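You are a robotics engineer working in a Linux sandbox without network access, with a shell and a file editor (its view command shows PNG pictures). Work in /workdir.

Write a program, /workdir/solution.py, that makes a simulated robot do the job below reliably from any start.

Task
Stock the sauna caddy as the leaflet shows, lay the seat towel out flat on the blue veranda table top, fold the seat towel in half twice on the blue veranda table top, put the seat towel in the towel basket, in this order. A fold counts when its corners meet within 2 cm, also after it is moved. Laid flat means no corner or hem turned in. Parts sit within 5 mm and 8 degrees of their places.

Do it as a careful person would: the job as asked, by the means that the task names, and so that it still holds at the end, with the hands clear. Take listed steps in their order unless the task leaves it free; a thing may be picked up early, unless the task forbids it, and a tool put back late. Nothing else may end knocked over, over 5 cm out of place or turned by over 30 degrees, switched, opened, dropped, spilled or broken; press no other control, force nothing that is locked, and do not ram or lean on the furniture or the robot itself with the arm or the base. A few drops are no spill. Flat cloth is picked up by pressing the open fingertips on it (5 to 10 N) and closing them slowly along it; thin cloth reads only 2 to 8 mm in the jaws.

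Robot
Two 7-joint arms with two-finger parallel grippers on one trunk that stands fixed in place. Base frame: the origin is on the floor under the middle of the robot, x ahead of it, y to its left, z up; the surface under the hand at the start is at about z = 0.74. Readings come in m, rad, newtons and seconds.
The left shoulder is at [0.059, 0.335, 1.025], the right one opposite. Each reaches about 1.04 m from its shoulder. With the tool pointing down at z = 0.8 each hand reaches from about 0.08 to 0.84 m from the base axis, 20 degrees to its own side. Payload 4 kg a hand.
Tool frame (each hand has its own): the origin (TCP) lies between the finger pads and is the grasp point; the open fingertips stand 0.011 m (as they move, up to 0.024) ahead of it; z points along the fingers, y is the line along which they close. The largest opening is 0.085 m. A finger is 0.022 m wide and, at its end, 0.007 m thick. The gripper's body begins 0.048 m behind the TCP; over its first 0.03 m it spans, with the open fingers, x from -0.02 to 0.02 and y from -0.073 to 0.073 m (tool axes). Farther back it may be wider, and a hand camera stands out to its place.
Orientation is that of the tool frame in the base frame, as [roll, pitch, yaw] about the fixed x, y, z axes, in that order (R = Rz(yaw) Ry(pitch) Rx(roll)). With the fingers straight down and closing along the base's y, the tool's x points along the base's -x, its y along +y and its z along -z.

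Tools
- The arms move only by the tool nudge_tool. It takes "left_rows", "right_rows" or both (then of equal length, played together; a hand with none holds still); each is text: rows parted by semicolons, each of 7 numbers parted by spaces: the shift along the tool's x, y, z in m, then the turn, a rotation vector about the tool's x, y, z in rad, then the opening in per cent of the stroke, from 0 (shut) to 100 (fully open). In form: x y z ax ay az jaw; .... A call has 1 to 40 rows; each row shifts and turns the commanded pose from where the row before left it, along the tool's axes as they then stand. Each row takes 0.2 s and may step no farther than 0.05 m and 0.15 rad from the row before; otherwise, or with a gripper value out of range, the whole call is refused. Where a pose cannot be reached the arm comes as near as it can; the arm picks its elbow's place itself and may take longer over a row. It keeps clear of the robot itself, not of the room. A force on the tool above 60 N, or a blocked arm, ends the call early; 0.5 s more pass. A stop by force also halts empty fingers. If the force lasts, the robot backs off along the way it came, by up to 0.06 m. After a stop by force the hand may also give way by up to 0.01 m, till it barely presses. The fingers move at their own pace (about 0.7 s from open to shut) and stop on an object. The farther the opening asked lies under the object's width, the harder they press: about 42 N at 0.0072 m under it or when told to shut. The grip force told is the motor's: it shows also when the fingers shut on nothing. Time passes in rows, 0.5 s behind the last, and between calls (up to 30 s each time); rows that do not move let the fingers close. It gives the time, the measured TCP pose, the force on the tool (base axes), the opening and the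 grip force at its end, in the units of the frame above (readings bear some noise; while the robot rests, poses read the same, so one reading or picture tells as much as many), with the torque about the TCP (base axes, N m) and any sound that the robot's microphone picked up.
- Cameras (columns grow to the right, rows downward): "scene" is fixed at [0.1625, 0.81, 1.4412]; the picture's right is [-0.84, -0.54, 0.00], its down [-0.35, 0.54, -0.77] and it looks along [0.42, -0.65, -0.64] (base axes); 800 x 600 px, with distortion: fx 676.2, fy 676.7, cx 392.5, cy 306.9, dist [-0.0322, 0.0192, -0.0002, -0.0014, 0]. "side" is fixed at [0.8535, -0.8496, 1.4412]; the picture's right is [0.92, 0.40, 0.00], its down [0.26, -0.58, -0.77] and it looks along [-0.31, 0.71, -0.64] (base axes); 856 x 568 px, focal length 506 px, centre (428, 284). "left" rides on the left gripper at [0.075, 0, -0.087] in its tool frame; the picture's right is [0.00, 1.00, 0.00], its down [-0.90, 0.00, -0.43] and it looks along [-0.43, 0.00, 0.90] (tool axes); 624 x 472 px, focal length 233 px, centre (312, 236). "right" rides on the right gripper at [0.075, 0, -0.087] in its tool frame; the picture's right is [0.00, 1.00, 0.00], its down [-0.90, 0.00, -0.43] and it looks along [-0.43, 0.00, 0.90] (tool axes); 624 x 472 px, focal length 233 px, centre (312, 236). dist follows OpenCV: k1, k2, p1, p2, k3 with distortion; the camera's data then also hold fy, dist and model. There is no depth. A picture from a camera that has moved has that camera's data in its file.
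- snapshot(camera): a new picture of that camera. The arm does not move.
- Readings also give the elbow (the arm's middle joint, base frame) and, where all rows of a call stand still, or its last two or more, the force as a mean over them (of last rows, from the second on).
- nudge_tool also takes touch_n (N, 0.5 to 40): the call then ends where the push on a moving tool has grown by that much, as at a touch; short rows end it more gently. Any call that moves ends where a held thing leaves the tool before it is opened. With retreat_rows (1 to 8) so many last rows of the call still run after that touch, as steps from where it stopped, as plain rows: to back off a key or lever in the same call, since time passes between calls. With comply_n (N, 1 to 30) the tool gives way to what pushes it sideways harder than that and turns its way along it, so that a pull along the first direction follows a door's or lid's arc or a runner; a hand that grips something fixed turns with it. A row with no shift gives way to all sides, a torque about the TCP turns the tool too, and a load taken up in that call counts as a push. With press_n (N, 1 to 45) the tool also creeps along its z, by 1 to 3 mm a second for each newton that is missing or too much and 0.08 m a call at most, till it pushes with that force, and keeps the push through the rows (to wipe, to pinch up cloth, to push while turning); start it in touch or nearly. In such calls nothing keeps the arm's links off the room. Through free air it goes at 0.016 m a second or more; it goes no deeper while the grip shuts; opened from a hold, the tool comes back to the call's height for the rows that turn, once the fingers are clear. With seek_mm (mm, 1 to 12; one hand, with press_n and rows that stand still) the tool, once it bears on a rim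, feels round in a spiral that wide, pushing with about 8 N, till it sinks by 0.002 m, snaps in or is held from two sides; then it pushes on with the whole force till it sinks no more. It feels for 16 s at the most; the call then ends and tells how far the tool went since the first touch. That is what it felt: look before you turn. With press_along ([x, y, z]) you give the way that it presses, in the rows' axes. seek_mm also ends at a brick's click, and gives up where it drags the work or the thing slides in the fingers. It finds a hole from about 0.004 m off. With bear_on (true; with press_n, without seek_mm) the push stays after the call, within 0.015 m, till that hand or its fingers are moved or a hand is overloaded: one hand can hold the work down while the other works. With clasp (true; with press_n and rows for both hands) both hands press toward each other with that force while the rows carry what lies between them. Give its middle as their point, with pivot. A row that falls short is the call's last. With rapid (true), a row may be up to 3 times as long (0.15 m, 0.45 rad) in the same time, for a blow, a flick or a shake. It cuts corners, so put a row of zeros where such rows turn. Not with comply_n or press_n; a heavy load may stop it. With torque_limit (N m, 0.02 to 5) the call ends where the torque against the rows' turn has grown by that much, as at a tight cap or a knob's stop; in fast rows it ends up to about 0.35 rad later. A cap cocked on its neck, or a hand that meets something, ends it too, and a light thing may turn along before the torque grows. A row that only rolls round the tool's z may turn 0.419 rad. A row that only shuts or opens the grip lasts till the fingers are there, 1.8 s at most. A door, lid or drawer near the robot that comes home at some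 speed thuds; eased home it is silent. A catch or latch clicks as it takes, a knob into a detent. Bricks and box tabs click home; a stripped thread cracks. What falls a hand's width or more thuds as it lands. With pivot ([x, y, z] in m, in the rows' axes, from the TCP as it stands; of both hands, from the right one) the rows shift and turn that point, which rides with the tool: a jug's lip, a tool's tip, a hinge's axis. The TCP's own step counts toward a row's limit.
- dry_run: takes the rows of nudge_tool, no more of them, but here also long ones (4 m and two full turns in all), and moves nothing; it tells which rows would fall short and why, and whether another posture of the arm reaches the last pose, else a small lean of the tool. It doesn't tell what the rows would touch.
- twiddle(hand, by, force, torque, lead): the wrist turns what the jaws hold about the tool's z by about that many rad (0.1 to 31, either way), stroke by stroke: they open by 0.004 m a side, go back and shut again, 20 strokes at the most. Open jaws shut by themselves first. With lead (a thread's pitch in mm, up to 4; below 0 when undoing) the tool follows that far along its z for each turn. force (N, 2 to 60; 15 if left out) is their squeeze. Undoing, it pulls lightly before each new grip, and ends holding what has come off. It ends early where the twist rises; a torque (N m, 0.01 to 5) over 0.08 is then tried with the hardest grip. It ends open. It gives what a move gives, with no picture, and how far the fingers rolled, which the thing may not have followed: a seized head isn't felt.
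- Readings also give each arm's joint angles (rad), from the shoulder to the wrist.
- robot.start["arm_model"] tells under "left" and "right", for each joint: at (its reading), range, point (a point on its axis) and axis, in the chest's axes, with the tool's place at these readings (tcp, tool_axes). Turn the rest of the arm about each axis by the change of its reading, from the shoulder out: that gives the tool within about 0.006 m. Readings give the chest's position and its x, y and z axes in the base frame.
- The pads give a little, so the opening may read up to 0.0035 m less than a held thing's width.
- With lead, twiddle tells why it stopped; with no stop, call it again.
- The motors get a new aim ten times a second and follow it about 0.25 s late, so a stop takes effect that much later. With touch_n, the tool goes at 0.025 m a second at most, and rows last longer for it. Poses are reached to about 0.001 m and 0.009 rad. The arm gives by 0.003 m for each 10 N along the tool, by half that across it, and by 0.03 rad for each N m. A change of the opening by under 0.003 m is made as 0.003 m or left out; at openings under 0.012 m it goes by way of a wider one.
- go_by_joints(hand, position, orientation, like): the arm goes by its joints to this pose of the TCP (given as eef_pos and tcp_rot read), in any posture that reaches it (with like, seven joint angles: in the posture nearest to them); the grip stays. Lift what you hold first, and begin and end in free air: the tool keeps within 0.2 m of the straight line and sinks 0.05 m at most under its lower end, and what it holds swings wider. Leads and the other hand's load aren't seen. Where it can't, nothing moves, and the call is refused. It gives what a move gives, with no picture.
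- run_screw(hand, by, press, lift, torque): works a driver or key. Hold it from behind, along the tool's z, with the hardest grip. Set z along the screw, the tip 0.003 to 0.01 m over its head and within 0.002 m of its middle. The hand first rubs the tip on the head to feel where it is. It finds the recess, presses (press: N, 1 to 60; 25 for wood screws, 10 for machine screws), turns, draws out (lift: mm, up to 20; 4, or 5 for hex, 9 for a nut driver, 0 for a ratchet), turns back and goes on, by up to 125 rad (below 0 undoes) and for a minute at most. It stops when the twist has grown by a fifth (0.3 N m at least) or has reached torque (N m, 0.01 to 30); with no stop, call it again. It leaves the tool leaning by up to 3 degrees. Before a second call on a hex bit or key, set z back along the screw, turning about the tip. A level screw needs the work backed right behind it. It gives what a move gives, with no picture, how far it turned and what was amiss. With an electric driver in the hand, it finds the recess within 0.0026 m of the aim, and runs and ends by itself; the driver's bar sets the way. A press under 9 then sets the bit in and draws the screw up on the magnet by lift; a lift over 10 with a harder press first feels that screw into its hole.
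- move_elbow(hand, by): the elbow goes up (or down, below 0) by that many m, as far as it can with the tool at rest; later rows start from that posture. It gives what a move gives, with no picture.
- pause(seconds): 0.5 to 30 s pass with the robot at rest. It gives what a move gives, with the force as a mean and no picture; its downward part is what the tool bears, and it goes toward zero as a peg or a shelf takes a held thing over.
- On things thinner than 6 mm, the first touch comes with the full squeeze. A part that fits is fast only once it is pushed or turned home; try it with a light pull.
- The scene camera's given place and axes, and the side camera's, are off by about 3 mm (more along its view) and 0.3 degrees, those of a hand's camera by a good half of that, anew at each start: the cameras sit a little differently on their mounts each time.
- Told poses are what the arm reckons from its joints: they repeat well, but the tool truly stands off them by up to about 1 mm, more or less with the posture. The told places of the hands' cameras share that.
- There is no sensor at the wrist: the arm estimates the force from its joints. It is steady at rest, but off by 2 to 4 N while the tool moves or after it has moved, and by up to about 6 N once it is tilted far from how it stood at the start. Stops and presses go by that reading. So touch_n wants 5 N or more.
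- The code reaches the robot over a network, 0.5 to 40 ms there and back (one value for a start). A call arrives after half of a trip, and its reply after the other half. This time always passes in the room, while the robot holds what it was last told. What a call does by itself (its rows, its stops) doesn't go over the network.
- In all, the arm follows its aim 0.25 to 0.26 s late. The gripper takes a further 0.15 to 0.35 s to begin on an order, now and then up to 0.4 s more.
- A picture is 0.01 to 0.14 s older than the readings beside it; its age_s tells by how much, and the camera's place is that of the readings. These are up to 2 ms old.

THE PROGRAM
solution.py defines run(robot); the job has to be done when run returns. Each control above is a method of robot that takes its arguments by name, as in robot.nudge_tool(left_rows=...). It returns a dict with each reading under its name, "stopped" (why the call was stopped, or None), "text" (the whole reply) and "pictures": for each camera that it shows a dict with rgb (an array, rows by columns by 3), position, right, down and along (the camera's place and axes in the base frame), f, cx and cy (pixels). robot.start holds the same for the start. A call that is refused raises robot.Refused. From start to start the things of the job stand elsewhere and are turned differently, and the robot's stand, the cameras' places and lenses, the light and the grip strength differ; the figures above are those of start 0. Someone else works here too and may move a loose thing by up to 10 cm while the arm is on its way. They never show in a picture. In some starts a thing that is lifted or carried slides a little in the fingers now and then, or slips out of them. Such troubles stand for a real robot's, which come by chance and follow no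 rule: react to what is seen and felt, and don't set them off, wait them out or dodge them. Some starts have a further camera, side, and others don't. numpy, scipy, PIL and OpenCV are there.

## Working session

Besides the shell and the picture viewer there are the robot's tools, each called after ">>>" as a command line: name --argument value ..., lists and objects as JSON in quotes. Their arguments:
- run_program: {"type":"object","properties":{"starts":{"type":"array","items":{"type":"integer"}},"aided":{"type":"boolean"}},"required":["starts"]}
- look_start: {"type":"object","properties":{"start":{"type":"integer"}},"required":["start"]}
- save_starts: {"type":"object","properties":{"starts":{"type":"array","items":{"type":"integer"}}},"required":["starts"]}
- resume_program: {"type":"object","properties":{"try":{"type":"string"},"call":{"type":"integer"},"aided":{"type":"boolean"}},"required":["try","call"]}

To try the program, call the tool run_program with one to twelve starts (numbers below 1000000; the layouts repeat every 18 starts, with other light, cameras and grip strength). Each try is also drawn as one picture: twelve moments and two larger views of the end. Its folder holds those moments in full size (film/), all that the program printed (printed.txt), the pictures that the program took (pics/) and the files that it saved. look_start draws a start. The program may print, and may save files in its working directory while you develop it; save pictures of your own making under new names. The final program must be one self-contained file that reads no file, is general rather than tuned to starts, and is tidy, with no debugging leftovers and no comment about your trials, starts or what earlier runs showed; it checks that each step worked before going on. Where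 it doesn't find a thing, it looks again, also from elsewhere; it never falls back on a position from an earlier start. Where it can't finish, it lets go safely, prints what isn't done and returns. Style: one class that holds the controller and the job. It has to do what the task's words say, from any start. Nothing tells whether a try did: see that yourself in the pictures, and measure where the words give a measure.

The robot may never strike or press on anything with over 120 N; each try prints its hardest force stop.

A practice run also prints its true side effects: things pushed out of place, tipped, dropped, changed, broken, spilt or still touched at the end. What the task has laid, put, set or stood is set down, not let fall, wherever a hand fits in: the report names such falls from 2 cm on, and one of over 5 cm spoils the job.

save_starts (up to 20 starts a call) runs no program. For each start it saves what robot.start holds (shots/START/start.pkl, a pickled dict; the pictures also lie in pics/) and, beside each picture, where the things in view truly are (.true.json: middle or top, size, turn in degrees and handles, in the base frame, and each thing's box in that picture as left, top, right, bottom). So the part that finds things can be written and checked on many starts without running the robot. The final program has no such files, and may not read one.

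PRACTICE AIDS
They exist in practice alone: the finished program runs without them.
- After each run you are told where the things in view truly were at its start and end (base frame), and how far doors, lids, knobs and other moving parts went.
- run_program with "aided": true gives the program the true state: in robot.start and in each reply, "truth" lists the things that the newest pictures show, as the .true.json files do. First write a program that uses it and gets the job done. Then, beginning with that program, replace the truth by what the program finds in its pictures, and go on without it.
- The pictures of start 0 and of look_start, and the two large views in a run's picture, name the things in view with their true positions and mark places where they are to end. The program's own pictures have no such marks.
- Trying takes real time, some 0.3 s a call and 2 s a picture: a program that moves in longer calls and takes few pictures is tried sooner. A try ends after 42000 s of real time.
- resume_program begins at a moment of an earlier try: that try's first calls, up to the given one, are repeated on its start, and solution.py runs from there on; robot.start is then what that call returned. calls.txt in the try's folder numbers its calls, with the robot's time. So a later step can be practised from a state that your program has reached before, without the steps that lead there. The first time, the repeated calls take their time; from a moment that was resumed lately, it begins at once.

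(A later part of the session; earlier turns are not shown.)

```bash
cd /workdir && ls dev && wc -l dev/*.py
```

```text
__pycache__
air.py
av.py
both.py
c1.py
c2.py
core.py
core_012.py
core_032.py
core_037.py
core_040.py
core_051.py
core_053.py
corn.py
count.txt
cp.py
crop.py
devjob.py
ex.py
fake.py
geo.py
ir1.py
ir10.py
ir11.py
ir12.py
ir13.py
ir14.py
ir15.py
ir16.py
ir17.py
ir18.py
ir2.py
ir3.py
ir4.py
ir5.py
ir6.py
ir7.py
ir8.py
ir9.py
last.py
layouts.pkl
lg.py
lib0.py
mb.py
mont.py
o2.py
rd.py
res.py
rounds.py
sc.py
sc2.py
sidev.py
st.py
story.py
t1.py
t10.py
t11.py
t12.py
t13.py
t14.py
t15.py
t16.py
t17.py
t18.py
t2.py
t3.py
t4.py
t5.py
t6.py
t7.py
t8.py
t9.py
top.py
tw1.py
tw2.py
tw3.py
whole.py
wv.py
zoom.py
    25 dev/air.py
    12 dev/av.py
    13 dev/both.py
    36 dev/c1.py
    34 dev/c2.py
  1427 dev/core.py
  1234 dev/core_012.py
  1306 dev/core_032.py
  1395 dev/core_037.py
  1408 dev/core_040.py
  1446 dev/core_051.py
  1397 dev/core_053.py
    10 dev/corn.py
    41 dev/cp.py
     8 dev/crop.py
    52 dev/devjob.py
    82 dev/ex.py
    25 dev/fake.py
    20 dev/geo.py
    25 dev/ir1.py
    29 dev/ir10.py
    37 dev/ir11.py
    13 dev/ir12.py
    53 dev/ir13.py
    19 dev/ir14.py
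    32 dev/ir15.py
    27 dev/ir16.py
    26 dev/ir17.py
    25 dev/ir18.py
    41 dev/ir2.py
    17 dev/ir3.py
    70 dev/ir4.py
    27 dev/ir5.py
    35 dev/ir6.py
    32 dev/ir7.py
    21 dev/ir8.py
    30 dev/ir9.py
     6 dev/last.py
    16 dev/lg.py
    56 dev/lib0.py
    34 dev/mb.py
    16 dev/mont.py
   106 dev/o2.py
    28 dev/rd.py
    41 dev/res.py
    16 dev/rounds.py
    51 dev/sc.py
     9 dev/sc2.py
    10 dev/sidev.py
     3 dev/st.py
    21 dev/story.py
    16 dev/t1.py
    16 dev/t10.py
    13 dev/t11.py
    15 dev/t12.py
    33 dev/t13.py
    26 dev/t14.py
    37 dev/t15.py
    12 dev/t16.py
    19 dev/t17.py
    41 dev/t18.py
    20 dev/t2.py
    22 dev/t3.py
    17 dev/t4.py
    20 dev/t5.py
    32 dev/t6.py
    25 dev/t7.py
    14 dev/t8.py
    16 dev/t9.py
    12 dev/top.py
    96 dev/tw1.py
   141 dev/tw2.py
    51 dev/tw3.py
    24 dev/whole.py
     8 dev/wv.py
     9 dev/zoom.py
 11678 total
```

```bash
cd /workdir/dev && sed -n 1,545p core.py
```

```text
"""Stock the sauna caddy, then spread the seat towel, fold it twice and put it in its basket."""
from collections import namedtuple
from itertools import product

import cv2
import numpy as np
from scipy.optimize import least_squares
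from scipy.spatial.distance import cdist
from scipy.spatial.transform import Rotation

TABLE = 0.74
STROKE = 0.085
UP = np.array([0.0, 0.0, 1.0])
SIDE = {"left": 1.0, "right": -1.0}
OTHER = {"left": "right", "right": "left"}
SHOULDER = {"left": np.array([0.06, 0.335, 1.025]), "right": np.array([0.06, -0.335, 1.025])}
UPPER_ARM, FOREARM = 0.421, 0.314
POSTURE = [-0.2, 0.35, -0.5, 1.45, 0.2, 1.4, 2.4]

# A hand's pose. At yaw 0 the fingers close along y and the camera is on the robot's side;
# pitch leans the fingers away from the camera, roll leans them to the left.
Pose = namedtuple("Pose", "x y z yaw pitch roll gap", defaults=(0.0, 0.0, STROKE))

# Where both hands hold the towel: their middle, the fingertips' height over the table, the direction
# from the right hand to the left one, their distance, and how far the fingers lean forward across that line.
Hold = namedtuple("Hold", "x y lift angle span tilt", defaults=(0.0,))

# A round part: its outline as (radius, height) from the foot up, the colour of each stretch of the
# outline and of the top, the height of the fingertips on it, and its hole in the caddy's axes.
Part = namedtuple("Part", "name outline colours tips hole")
CAN = ((0.024, 0), (0.0265, 0.004), (0.0265, 0.083), (0.024, 0.092))
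BOTTLE = ((0.017, 0), (0.017, 0.033), (0.017, 0.055), (0.017, 0.063), (0.0105, 0.074), (0.0115, 0.077), (0.0115, 0.09))
POT = ((0.0205, 0), (0.0205, 0.04), (0.021, 0.041), (0.021, 0.052))
SOAP = ((0.022, 0), (0.023, 0.002), (0.023, 0.034), (0.0215, 0.036))
BRUSH = ((0.0225, 0), (0.0225, 0.015), (0.024, 0.017), (0.024, 0.03), (0.011, 0.037), (0.011, 0.052),
         (0.0155, 0.054), (0.0155, 0.062), (0.012, 0.066))
PARTS = (  # in the leaflet's order
    Part("first can", CAN, (None, "red", None, "metal"), 0.05, (-0.035, 0.12)),
    Part("second can", CAN, (None, "red", None, "metal"), 0.05, (0.035, 0.12)),
    Part("green bottle", BOTTLE, ("green", None, "green", "green", None, "black", "black"), 0.036, (0.035, 0.043)),
    Part("brown bottle", BOTTLE, ("brown", None, "brown", "brown", None, "black", "black"), 0.036, (-0.035, 0.043)),
    Part("balm pot", POT, ("white", None, "blue", "blue"), 0.026, (0.035, -0.034)),
    Part("grey bottle", BOTTLE, ("grey", None, "grey", "grey", None, "black", "black"), 0.036, (-0.035, -0.034)),
    Part("soap", SOAP, (None, "yellow", None, "yellow"), 0.0215, (-0.035, -0.111)),
    Part("brush", BRUSH, (None,) + ("wood",) * 8, 0.0215, (0.035, -0.111)),
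)
CADDY_SIZE = (0.144, 0.32)
CADDY_TOP = TABLE + 0.022
CADDY_FLOOR = TABLE + 0.008
HOLE_PLAY = 0.0015
TALLEST = TABLE + 0.1
LEAFLET = (0.181, 0.42, 0.265)  # depth, width and height of the leaning sheet
BASKET = (0.275, 0.225, 0.04)
TABLE_DEPTH = 0.69
TOWEL = (0.43, 0.33)
STRIPE_PITCH = 0.068
CELL = 0.0015  # the grain of the towel's maps
HEAPED, SMOOTHED, HALVED, QUARTERED = range(4)
SQUARE = np.array([(-0.5, -0.5), (0.5, -0.5), (0.5, 0.5), (-0.5, 0.5)])

# Cloth as seen from above: its outline (counter-clockwise) and area, a map of its red stripes with the
# place of that map's first cell, and whether the picture's border cuts it.
Cloth = namedtuple("Cloth", "outline area origin red cut")

# A hem as a polyline with the cloth on its left, the length of cloth that hangs from it, and how whole it looks.
Hem = namedtuple("Hem", "line drop merit")

# Colours as the middle and the spread of log(red / green), log(blue / green) and log(brightness).
COLOURS = {
    "table": ((-0.42, 0.26, -0.7), (0.14, 0.09, 0.6)), "black": ((0.06, -0.03, -1.45), (0.14, 0.12, 0.4)),
    "blue": ((-0.42, 0.41, -0.22), (0.15, 0.09, 0.25)), "brown": ((0.37, -0.28, -1.2), (0.14, 0.2, 0.4)),
    "green": ((-0.53, -0.42, -1.1), (0.16, 0.18, 0.45)), "grey": ((-0.02, 0.03, -0.8), (0.09, 0.08, 0.35)),
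    "metal": ((0.32, -0.3, -0.55), (0.18, 0.24, 0.35)), "red": ((1.1, 0.27, -0.7), (0.35, 0.16, 0.4)),
    "white": ((0.02, -0.03, -0.45), (0.08, 0.08, 0.45)), "wood": ((0.33, -0.5, -0.3), (0.08, 0.11, 0.4)),
    "yellow": ((0.07, -0.52, -0.2), (0.09, 0.2, 0.3)),
}


def spin(angle):
    """The matrix that turns plane vectors by an angle."""
    c, s = np.cos(angle), np.sin(angle)
    return np.array([[c, -s], [s, c]])


def heading(angle):
    return np.stack([np.cos(angle), np.sin(angle)], -1)


def bearing(vector):
    return np.arctan2(vector[1], vector[0])


def wrap(angle):
    return (angle + np.pi) % (2 * np.pi) - np.pi


def unit(vectors):
    return vectors / np.maximum(np.linalg.norm(vectors, axis=-1, keepdims=True), 1e-12)


def raised(points, z):
    """Plane points as space points at a height."""
    points = np.asarray(points, float)
    return np.concatenate([points, np.broadcast_to(z, points.shape[:-1])[..., None]], -1)


def tool_axes(pose):
    return Rotation.from_euler("ZYX", [pose.yaw, -pose.pitch, pose.roll]).as_matrix() * [-1, 1, -1]


def tip_reach(gap):
    """How far the fingertips stand ahead of the grasp point."""
    return np.sqrt(0.057 ** 2 - (max(gap, 0.0) / 2 - 0.005) ** 2) - 0.0325


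def hand_boxes(gap):
    """The hand as boxes (low corner, high corner) in the tool's axes; the first six are the fingers."""
    tip, half = tip_reach(gap), max(gap, 0.0) / 2
    finger = [((-0.011, half, tip - 0.042), (0.011, half + 0.015, tip)),
              ((-0.02, half + 0.004, tip - 0.062), (0.02, half + 0.034, tip - 0.04)),
              ((-0.02, 0.0, -0.1), (0.02, 0.058 + half / 3, -0.048))]
    mirrored = [((a[0], -b[1], a[2]), (b[0], -a[1], b[2])) for a, b in finger]
    body = [((-0.058, -0.025, -0.12), (0.0, 0.025, -0.079)), ((-0.04, -0.04, -0.2), (0.04, 0.04, -0.098)),
            ((0.066, -0.016, -0.115), (0.102, 0.016, -0.079)), ((0.0, -0.047, -0.175), (0.082, 0.047, -0.132))]
    return np.array(finger + mirrored + body)


def box_points(boxes, spacing):
    """Points that fill boxes, corners included."""
    clouds = []
    for low, high in boxes:
        ticks = [np.linspace(a, b, 2 + int((b - a) / spacing)) for a, b in zip(low, high)]
        clouds.append(np.stack(np.meshgrid(*ticks), -1).reshape(-1, 3))
    return np.vstack(clouds)


def radius(part):
    return max(r for r, _ in part.outline)


def height(part):
    return part.outline[-1][1]


def project(view, points):
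    """Pixels (column, row) of space points."""
    local = (points - view["origin"]) @ view["axes"].T
    return view["centre"] + view["f"] * local[..., :2] / np.maximum(local[..., 2:], 1e-3)


def on_plane(view, pixels, z):
    """Where the sight lines through pixels meet a level plane."""
    rays = raised((np.asarray(pixels, float) - view["centre"]) / view["f"], 1.0) @ view["axes"]
    return (view["origin"] + rays * (z - view["origin"][2]) / rays[..., 2:])[..., :2]


def sample(image, pixels):
    """An image's values at pixels; zero outside it."""
    flat = np.ascontiguousarray(pixels, np.float32).reshape(-1, 2)
    rows = -(-len(flat) // 1024)
    grid = np.resize(flat, (rows, 1024, 2))
    values = cv2.remap(image, grid, None, cv2.INTER_LINEAR, borderMode=cv2.BORDER_CONSTANT)
    return values.reshape(rows * 1024, -1)[:len(flat)].reshape(pixels.shape[:-1] + image.shape[2:])


def plane_grid(low, high, cell):
    """Plane points whose first index runs along x and whose second along y."""
    return np.stack(np.meshgrid(np.arange(low[0], high[0], cell), np.arange(low[1], high[1], cell), indexing="ij"), -1)


def remounted(view, mount):
    """The view with its camera shifted and turned on its mount."""
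    told_origin, told_axes = view["told"]
    return dict(view, origin=told_origin + mount[:3] @ told_axes,
                axes=Rotation.from_rotvec(mount[3:]).as_matrix() @ told_axes)


def image_normals(view, points, tangents):
    """Pixels of points on an edge, and the edge's normals in the picture."""
    pixels = project(view, points)
    along = unit(project(view, points + 1e-4 * tangents) - pixels)
    return pixels, along[:, ::-1] * [-1, 1]


def caddy_edges():
    """Points on the edges of the caddy's top, and tangents that have the wood on their left."""
    points, tangents = [], []
    corners = np.array([(-1, -1), (1, -1), (1, 1), (-1, 1)]) * CADDY_SIZE / 2
    for a, b in zip(corners, np.roll(corners, -1, 0)):
        shares = np.linspace(0.04, 0.96, int(np.linalg.norm(b - a) / 0.008))[:, None]
        points.append(a + shares * (b - a))
        tangents.append(unit(b - a) + 0 * shares)
    angles = np.linspace(0, 2 * np.pi, 24, endpoint=False)
    for part in PARTS:
        points.append(part.hole + (radius(part) + HOLE_PLAY) * heading(angles))
        tangents.append(heading(angles - np.pi / 2))
    return np.vstack(points), np.vstack(tangents)


def placed(frame, points):
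    """Points given in the axes of a frame (x, y, yaw), in the base frame."""
    return frame[:2] + np.asarray(points) @ spin(frame[2]).T


def within(frame, points):
    """Points of the base frame in the axes of a frame."""
    return (np.asarray(points) - frame[:2]) @ spin(frame[2])


def part_contour(part, foot, axis, eye):
    """The edges of a part that show from an eye point: points and tangents."""
    r, h = np.array(part.outline).T
    toward = eye - foot
    across = toward - axis * (toward @ axis)
    u = unit(across + 1e-9 * np.cross(axis, [0.3, 0.5, 0.8]))
    v = np.cross(axis, u)
    points, tangents = [], []
    angles = np.linspace(0, 2 * np.pi, 40, endpoint=False)[:, None]
    ring, round_ring = np.cos(angles) * u + np.sin(angles) * v, np.cos(angles) * v - np.sin(angles) * u
    slopes = np.arctan2(np.diff(r), np.diff(h))
    for i in range(len(r)):
        if i in (0, len(r) - 1) or slopes[i - 1] - slopes[i] > 0.2:
            points.append(foot + h[i] * axis + r[i] * ring)
            tangents.append(round_ring)
    for i in np.flatnonzero((np.abs(slopes) < 0.05) & (np.diff(h) > 0.005)):
        if np.linalg.norm(across) > r[i]:
            graze = np.arccos(r[i] / np.linalg.norm(across))
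            levels = np.arange(h[i] + 0.002, h[i + 1], 0.004)[:, None]
            for angle in (graze, -graze):
                points.append(foot + levels * axis + r[i] * (np.cos(angle) * u + np.sin(angle) * v))
                tangents.append(axis + 0 * levels)
    points, tangents = np.vstack(points), np.vstack(tangents)
    sight = points[:, None] - foot + np.linspace(0.001, 0.1, 50)[:, None] * unit(eye - points)[:, None]
    level = sight @ axis
    spread = np.linalg.norm(sight - level[..., None] * axis, axis=-1)
    shown = ~np.any(spread < np.interp(level, h, r, left=0, right=0) - 0.0004, axis=1)
    return points[shown], tangents[shown]


def likeness(view, colour):
    """How much each pixel looks like a colour rather than like the table or anything else (0 to 1)."""
    def density(name):
        middle, spread = np.float32(COLOURS[name])
        return np.exp(-0.5 * np.sum(((view["tint"] - middle) / spread) ** 2, axis=-1))

    if colour not in view:
        view[colour] = density(colour) / (density(colour) + (colour != "table") * density("table") + 0.05)
    return view[colour]


def part_skin(part):
    """Spots on a part: colour, radius, angle from the viewer's side, height, outward and upward normal."""
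    spots = [(part.colours[-1], 0.65 * part.outline[-1][0], angle, height(part), 0.0, 1.0) for angle in range(6)]
    for (r0, h0), (r1, h1), colour in zip(part.outline, part.outline[1:], part.colours):
        length = np.hypot(r1 - r0, h1 - h0)
        for share in ((0.5,) if length < 0.02 else (0.2, 0.5, 0.8)) if colour else ():
            spots += [(colour, r0 + share * (r1 - r0), angle, h0 + share * (h1 - h0), (h1 - h0) / length, (r0 - r1) / length)
                      for angle in (-0.8, 0.0, 0.8)]
    return spots


def colour_match(views, part, feet):
    """How well the pictures show a part's colours where it would stand on each of the feet (0 to 1)."""
    total, weights = 0.0, 0.0
    for view in views:
        toward = view["origin"] - feet
        azimuth, toward = np.arctan2(toward[..., 1], toward[..., 0]), unit(toward)
        for colour, r, angle, h, outward, upward in part_skin(part):
            out = heading(azimuth + angle)
            pixels = project(view, feet + raised(r * out, h))
            facing = np.maximum(np.sum(raised(outward * out, upward) * toward, axis=-1) - 0.15, 0)
            weight = facing * sample(view["free"], pixels) * (0.3 if colour in ("black", "metal") else 1.0)
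            weight = weight * (sample(view["rgb"], pixels).min(-1) < 0.8)  # glare tells nothing
            total, weights = total + weight * sample(likeness(view, colour), pixels), weights + weight
    return (total + 0.3) / (weights + 1.0)


def ring_match(views, part, grid, cell):
    """How well the pictures show a part's top and widest rim as circles round each point of a grid."""
    total, weights = 0.0, 0.0
    for r, h in {part.outline[-1], max(part.outline)}:
        patch = plane_grid((-20 * cell,) * 2, (20.5 * cell,) * 2, cell)
        ring = np.exp(-0.5 * ((np.linalg.norm(patch, axis=-1) - r) / (0.6 * cell)) ** 2)
        ring, double = np.float32(ring / ring.sum()), np.float32(2 * np.arctan2(patch[..., 1], patch[..., 0]))
        for view in views:
            pixels = project(view, raised(grid, TABLE + h))
            gx, gy = np.gradient(sample(view["soft"], pixels), axis=(0, 1))
            free = sample(view["free"], pixels)
            scale = free / (np.sum(gx * gx + gy * gy, axis=-1) + 0.03 ** 2)
            total = total + (cv2.filter2D(scale * np.sum(gx * gx - gy * gy, axis=-1), -1, ring * np.cos(double))
                             + cv2.filter2D(scale * np.sum(2 * gx * gy, axis=-1), -1, ring * np.sin(double)))
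            weights = weights + cv2.filter2D(free, -1, ring)
    return total / (weights + 1.0)


def peaks(image, count, spacing):
    """Indices of an image's highest local maxima."""
    image = np.float32(image)
    found = np.argwhere(image == cv2.dilate(image, np.ones((2 * spacing + 1,) * 2, np.uint8)))
    return tuple(found[np.argsort(-image[tuple(found.T)])[:count]].T)


def edge_support(view, points, tangents, shifts):
    """How much of an outline, moved by each of the shifts, lies on the picture's edges, and how much is in view."""
    _, normals = image_normals(view, points, tangents)
    pixels = project(view, points + shifts[:, None])
    gx, gy = sample(view["gx"], pixels), sample(view["gy"], pixels)
    across = np.linalg.norm(gx * normals[:, :1] + gy * normals[:, 1:], axis=-1)
    along = np.linalg.norm(gx * normals[:, 1:] - gy * normals[:, :1], axis=-1)
    strength = np.maximum(across - along, 0)
    free = sample(view["free"], pixels)
    return np.mean(free * strength / (strength + 0.04), axis=1), free.mean(1)


def locate_part(views, part, foot, span):
    """Lay an upright part's outline on the pictures' edges, up to a span from a foot. Returns foot and support."""
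    for reach, cell in ((span, max(span / 12, 0.001)), (max(span / 10, 0.001), 0.00025)):
        shifts = raised(plane_grid((-reach, -reach), (reach + cell / 2,) * 2, cell).reshape(-1, 2), 0.0)
        on_edges, in_view = np.sum([edge_support(view, *part_contour(part, foot, UP, view["origin"]), shifts)
                                    for view in views], axis=0)
        support = on_edges / np.maximum(in_view, 0.4 * len(views))
        foot = foot + shifts[np.argmax(support)]
    return foot, support.max()


def rim(corners, count):
    """Points along a flat outline's sides, away from its corners, and directions that lead inward."""
    points, inward = [], []
    for a, b, c in zip(corners, np.roll(corners, -1, 0), np.roll(corners, -2, 0)):
        shares = np.linspace(0.12, 0.88, count)[:, None]
        points.append(a + shares * (b - a))
        inward.append(unit(c - b) + 0 * shares)
    return np.vstack(points), np.vstack(inward)


def fit_outline(views, shade, corners, low, high):
    """The frame (x, y, yaw) between two bounds in which a light rectangle stands out best, and how well."""
    points, inward = rim(np.array(corners), 6)
    images = [shade(view["soft"]) for view in views]
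    for cell in (0.012, 0.004, 0.0015):
        shifts = raised(plane_grid(low, high, cell).reshape(-1, 1, 2), 0.0)
        best = (-1.0, None)
        for yaw in np.arange(low[2], high[2], 5 * cell):
            turn = Rotation.from_rotvec(yaw * UP).as_matrix()
            total, weights = 0.0, 0.0
            for view, image in zip(views, images):
                inner, outer = (project(view, shifts + (points + way * (cell + 0.001) * inward) @ turn.T) for way in (1, -1))
                free = sample(view["free"], inner) * sample(view["free"], outer)
                total = total + np.sum(free * np.tanh(10 * (sample(image, inner) - sample(image, outer))), axis=1)
                weights = weights + free.sum(1)
            merit = total / (weights + 3.0 * len(views))
            if merit.max() > best[0]:
                best = merit.max(), np.r_[shifts[np.argmax(merit), 0, :2], yaw]
        low, high = (best[1] + way * cell * np.array([1.2, 1.2, 6]) for way in (-1, 1))
    return best[1], best[0]


def find_leaflet(views):
    depth, width, top = LEAFLET
    corners = [(0, -width / 2, TABLE), (depth, -width / 2, TABLE + top), (depth, width / 2, TABLE + top), (0, width / 2, TABLE)]
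    return fit_outline(views, lambda soft: soft.min(-1), corners, (0.5, -0.1, -0.4), (0.95, 0.7, 0.4))


def find_basket(views, low=(0.3, -0.65, -0.8), high=(0.8, -0.1, 0.8)):
    corners = np.array([(-0.5, -0.5, 1), (0.5, -0.5, 1), (0.5, 0.5, 1), (-0.5, 0.5, 1)]) * BASKET + TABLE * UP
    return fit_outline(views, lambda soft: soft[..., 0] - 0.5 * soft[..., 2], corners, low, high)


def warmth(view, grid, z=TABLE + 0.003):
    """For the points of a level grid: log(red / blue), log(red / green), red, and whether they are in view."""
    pixels = project(view, raised(grid, z))
    red, green, blue = np.moveaxis(np.log(sample(view["rgb"], pixels) + 0.02), -1, 0)
    return cv2.GaussianBlur(red - blue, (0, 0), 0.8), red - green, np.exp(red), sample(view["free"], pixels) > 0.5


def table_front(view):
    """The x of the table's front edge, or None if too little of it shows."""
    grid = plane_grid((0.1, -0.4), (0.7, 0.4), 0.003)
    warm, _, _, shown = warmth(view, grid)
    blue = cv2.morphologyEx(np.uint8(shown & (warm < np.percentile(warm[shown], 8) + 0.3)), cv2.MORPH_OPEN, np.ones((9, 9)))
    first = blue.argmax(0)
    edge = grid[first[(first > 3) & shown[first - 3, np.arange(len(first))]], 0, 0]
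    return np.percentile(edge, 30) if len(edge) > 40 else None


def map_cloth(view, grid, clear):
    """The largest red-striped thing that lies on the clear part of the blue table, or None."""
    warm, redness, light, shown = warmth(view, grid)
    clear = clear & shown
    table = np.percentile(warm[clear], 20) if clear.any() else 0.0
    other = clear & (warm > table + 0.35)
    if other.sum() < 3000:
        return None
    lit = light > 0.38 * np.percentile(light[other], 95)  # the table is warm too where it lies in deep shadow
    mask = np.uint8(clear & lit & (warm > 0.4 * table + 0.6 * np.median(warm[other & lit])))
    mask = cv2.morphologyEx(cv2.morphologyEx(mask, cv2.MORPH_CLOSE, np.ones((3, 3))), cv2.MORPH_OPEN, np.ones((2, 2)))
    stripes = redness > np.median(redness[other & lit]) + 0.35
    contours = cv2.findContours(mask, cv2.RETR_EXTERNAL, cv2.CHAIN_APPROX_NONE)[0]
    for contour in sorted(contours, key=cv2.contourArea, reverse=True)[:3]:
        mask = cv2.drawContours(np.zeros_like(mask), [contour], 0, 1, cv2.FILLED)
        if np.sum(mask & stripes) > 100:
            return Cloth(grid[0, 0] + contour[:, 0, ::-1] * CELL, mask.sum() * CELL ** 2, grid[0, 0],
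                         np.float32(mask & stripes), np.any(cv2.dilate(mask, np.ones((7, 7))) & ~shown))
    return None


def spaced(outline, step):
    """A closed outline's points at equal steps."""
    closed = np.vstack([outline, outline[:1]])
    way = np.r_[0, np.cumsum(np.linalg.norm(np.diff(closed, axis=0), axis=1))]
    ticks = np.arange(0, way[-1], step)
    return np.stack([np.interp(ticks, way, column) for column in closed.T], -1)


def vertices(outline, play):
    """The corners of the polygon that follows an outline within some play."""
    return cv2.approxPolyDP(np.float32(outline), play, True)[:, 0].astype(float)


def leftward(vector):
    return unit(vector)[..., ::-1] * [-1, 1]


def red_along(cloth, line, depths):
    """For points along a polyline with the cloth on its left: whether red lies at any of some depths inside."""
    length = np.linalg.norm(np.diff(line, axis=0), axis=1).sum()
    probes = spaced(line, 0.002)[:int(length / 0.002) + 1, None] + np.array(depths)[:, None] * leftward(line[-1] - line[0])
    return sample(cloth.red, ((probes - cloth.origin) / CELL)[..., ::-1]).max(1) > 0.5


def leg(cloth, point, reach):
    """The way from a point of the outline to the one that lies a reach farther along it (or back, below 0)."""
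    onward = np.roll(cloth.outline, -np.linalg.norm(cloth.outline - point, axis=1).argmin(), 0)[::int(np.sign(reach))]
    return onward[np.argmax(np.linalg.norm(onward - point, axis=1) > abs(reach))] - point


def bluntness(cloth, point, reaches):
    """How far the outline is from a square corner with straight legs at a point (rad)."""
    ahead, behind = (np.array([bearing(leg(cloth, point, way * reach)) for reach in reaches]) for way in (1, -1))
    return np.abs(wrap(behind[:, None] - ahead - np.pi / 2)).max()


def find_hems(cloth):
    """Stretches of the outline that look like hems; the stripes run along the short hems and across the long ones."""
    corners = vertices(cloth.outline, 0.003)
    blunt = np.array([min(bluntness(cloth, corner, (0.025, 0.06)), 1.0) for corner in corners])
    hems = []
    for first in range(len(corners)):
        for count in range(2, min(len(corners), 10) + 1):
            chosen = (first + np.arange(count)) % len(corners)
            line = corners[chosen]
            chord = np.linalg.norm(line[-1] - line[0])
            if not 0.235 < chord < TOWEL[0] + 0.025 or np.any(unit(np.diff(line, axis=0)) @ unit(line[-1] - line[0]) < 0.7):
                continue
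            flaws = 0.15 * blunt[chosen[[0, -1]]].sum() + 2 * np.abs((line - line[0]) @ leftward(line[-1] - line[0])).max()
            lined = red_along(cloth, line, np.arange(0.001, 0.022, 0.002)).mean()
            crossings = 0.002 * np.diff(np.flatnonzero(np.diff(np.int8(red_along(cloth, line, (0.012, 0.014)))) > 0))
            if lined > 0.8 and chord < TOWEL[1] + 0.025:
                hems.append(Hem(line, TOWEL[0], chord / TOWEL[1] - flaws - (1 - lined)))
            elif chord > 0.8 * TOWEL[0] and np.sum(np.abs(crossings - STRIPE_PITCH) < 0.007) >= 4:
                hems.append(Hem(line, TOWEL[1], chord / TOWEL[0] - flaws))
    return hems


def find_corners(cloth):
    """Places where the outline shows one of the towel's own corners, and the way from each into the cloth."""
    found = []
    for point in vertices(cloth.outline, 0.003):
        ahead, behind = leg(cloth, point, 0.035), leg(cloth, point, -0.035)
        lined = [red_along(cloth, point + np.array(line), np.arange(0.001, 0.022, 0.002)).mean()
                 for line in ((0.15 * ahead, ahead), (behind, 0.15 * behind))]
        if bluntness(cloth, point, (0.018, 0.035)) < 0.45 and max(lined) > 0.85 and min(lined) < 0.7:
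            found.append((point, unit(unit(ahead) + unit(behind))))
    return found


def find_tip(cloth, direction):
    """The outline's farthest point in a direction, and the way from there into the cloth."""
    tip = cloth.outline[np.argmax(cloth.outline @ direction)]
    ahead, behind = bearing(leg(cloth, tip, 0.035)), bearing(leg(cloth, tip, -0.035))
    return tip, heading(ahead + (behind - ahead) % (2 * np.pi) / 2)


def fit_sheet(cloth):
    """The four corners of straight sides laid along the outline, and how far the outline strays from them."""
    points = spaced(cloth.outline, 0.003)
    corners = cv2.boxPoints(cv2.minAreaRect(np.float32(points))).astype(float)
    for _ in range(3):
        normals = leftward(np.roll(corners, -1, 0) - corners)
        nearest = np.abs(np.sum((points[:, None] - corners) * normals, axis=-1)).argmin(1)
        if np.bincount(nearest, minlength=4).min() < 5:
            break
        lines = np.array([cv2.fitLine(np.float32(1000 * points[nearest == side]), cv2.DIST_L1, 0, 0.01, 0.01)[:, 0]
                          for side in range(4)])
        normals = leftward(lines[:, :2])
        levels = np.sum(normals * lines[:, 2:], axis=1) / 1000
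        corners = np.array([np.linalg.lstsq(normals[[side - 1, side]], levels[[side - 1, side]], rcond=None)[0]
                            for side in range(4)])
    strays = np.linalg.norm(spaced(corners, 0.002)[:, None] - points, axis=-1)
    return corners, max(strays.min(0).max(), strays.min(1).max())


def hold_between(left, right):
    """The hold whose fingertips are at two points, given as x, y and height over the table."""
    return Hold(*(left + right) / 2, np.pi / 2 + wrap(bearing(left - right) - np.pi / 2), np.linalg.norm(left - right))


def forward(hold):
    return heading(hold.angle - np.pi / 2)


def wrist(pose):
    return pose[:3] - 0.31 * tool_axes(pose)[:, 2]


def forearm(hand, pose):
    """Points along a forearm whose elbow is up."""
    arm = wrist(pose) - SHOULDER[hand]
    span = np.linalg.norm(arm)
    along = min((span ** 2 + UPPER_ARM ** 2 - FOREARM ** 2) / (2 * span), UPPER_ARM)
    elbow = along * unit(arm) + np.sqrt(UPPER_ARM ** 2 - along ** 2) * unit(np.cross(arm, np.cross(UP, arm)))
    return SHOULDER[hand] + np.linspace(elbow, arm, 20)


def shifted(hold, step, rise=0.0):
    return hold._replace(x=hold.x + step[0], y=hold.y + step[1], lift=hold.lift + rise)


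class SaunaJob:
    """The controller of both arms and the job that they do."""

    def __init__(self, robot):
        self.robot = robot
        self.state = robot.start
        self.mount = {hand: np.zeros(6) for hand in SIDE}
        self.goal = {hand: Pose(0, 0, 0, 0.0) for hand in SIDE}
        for hand in SIDE:
            self.resync(hand)
        self.caddy = None
        self.leaflet = None
        self.basket = None
        self.front = None
        self.site = None
        self.hold = None
        self.twist = {}
```

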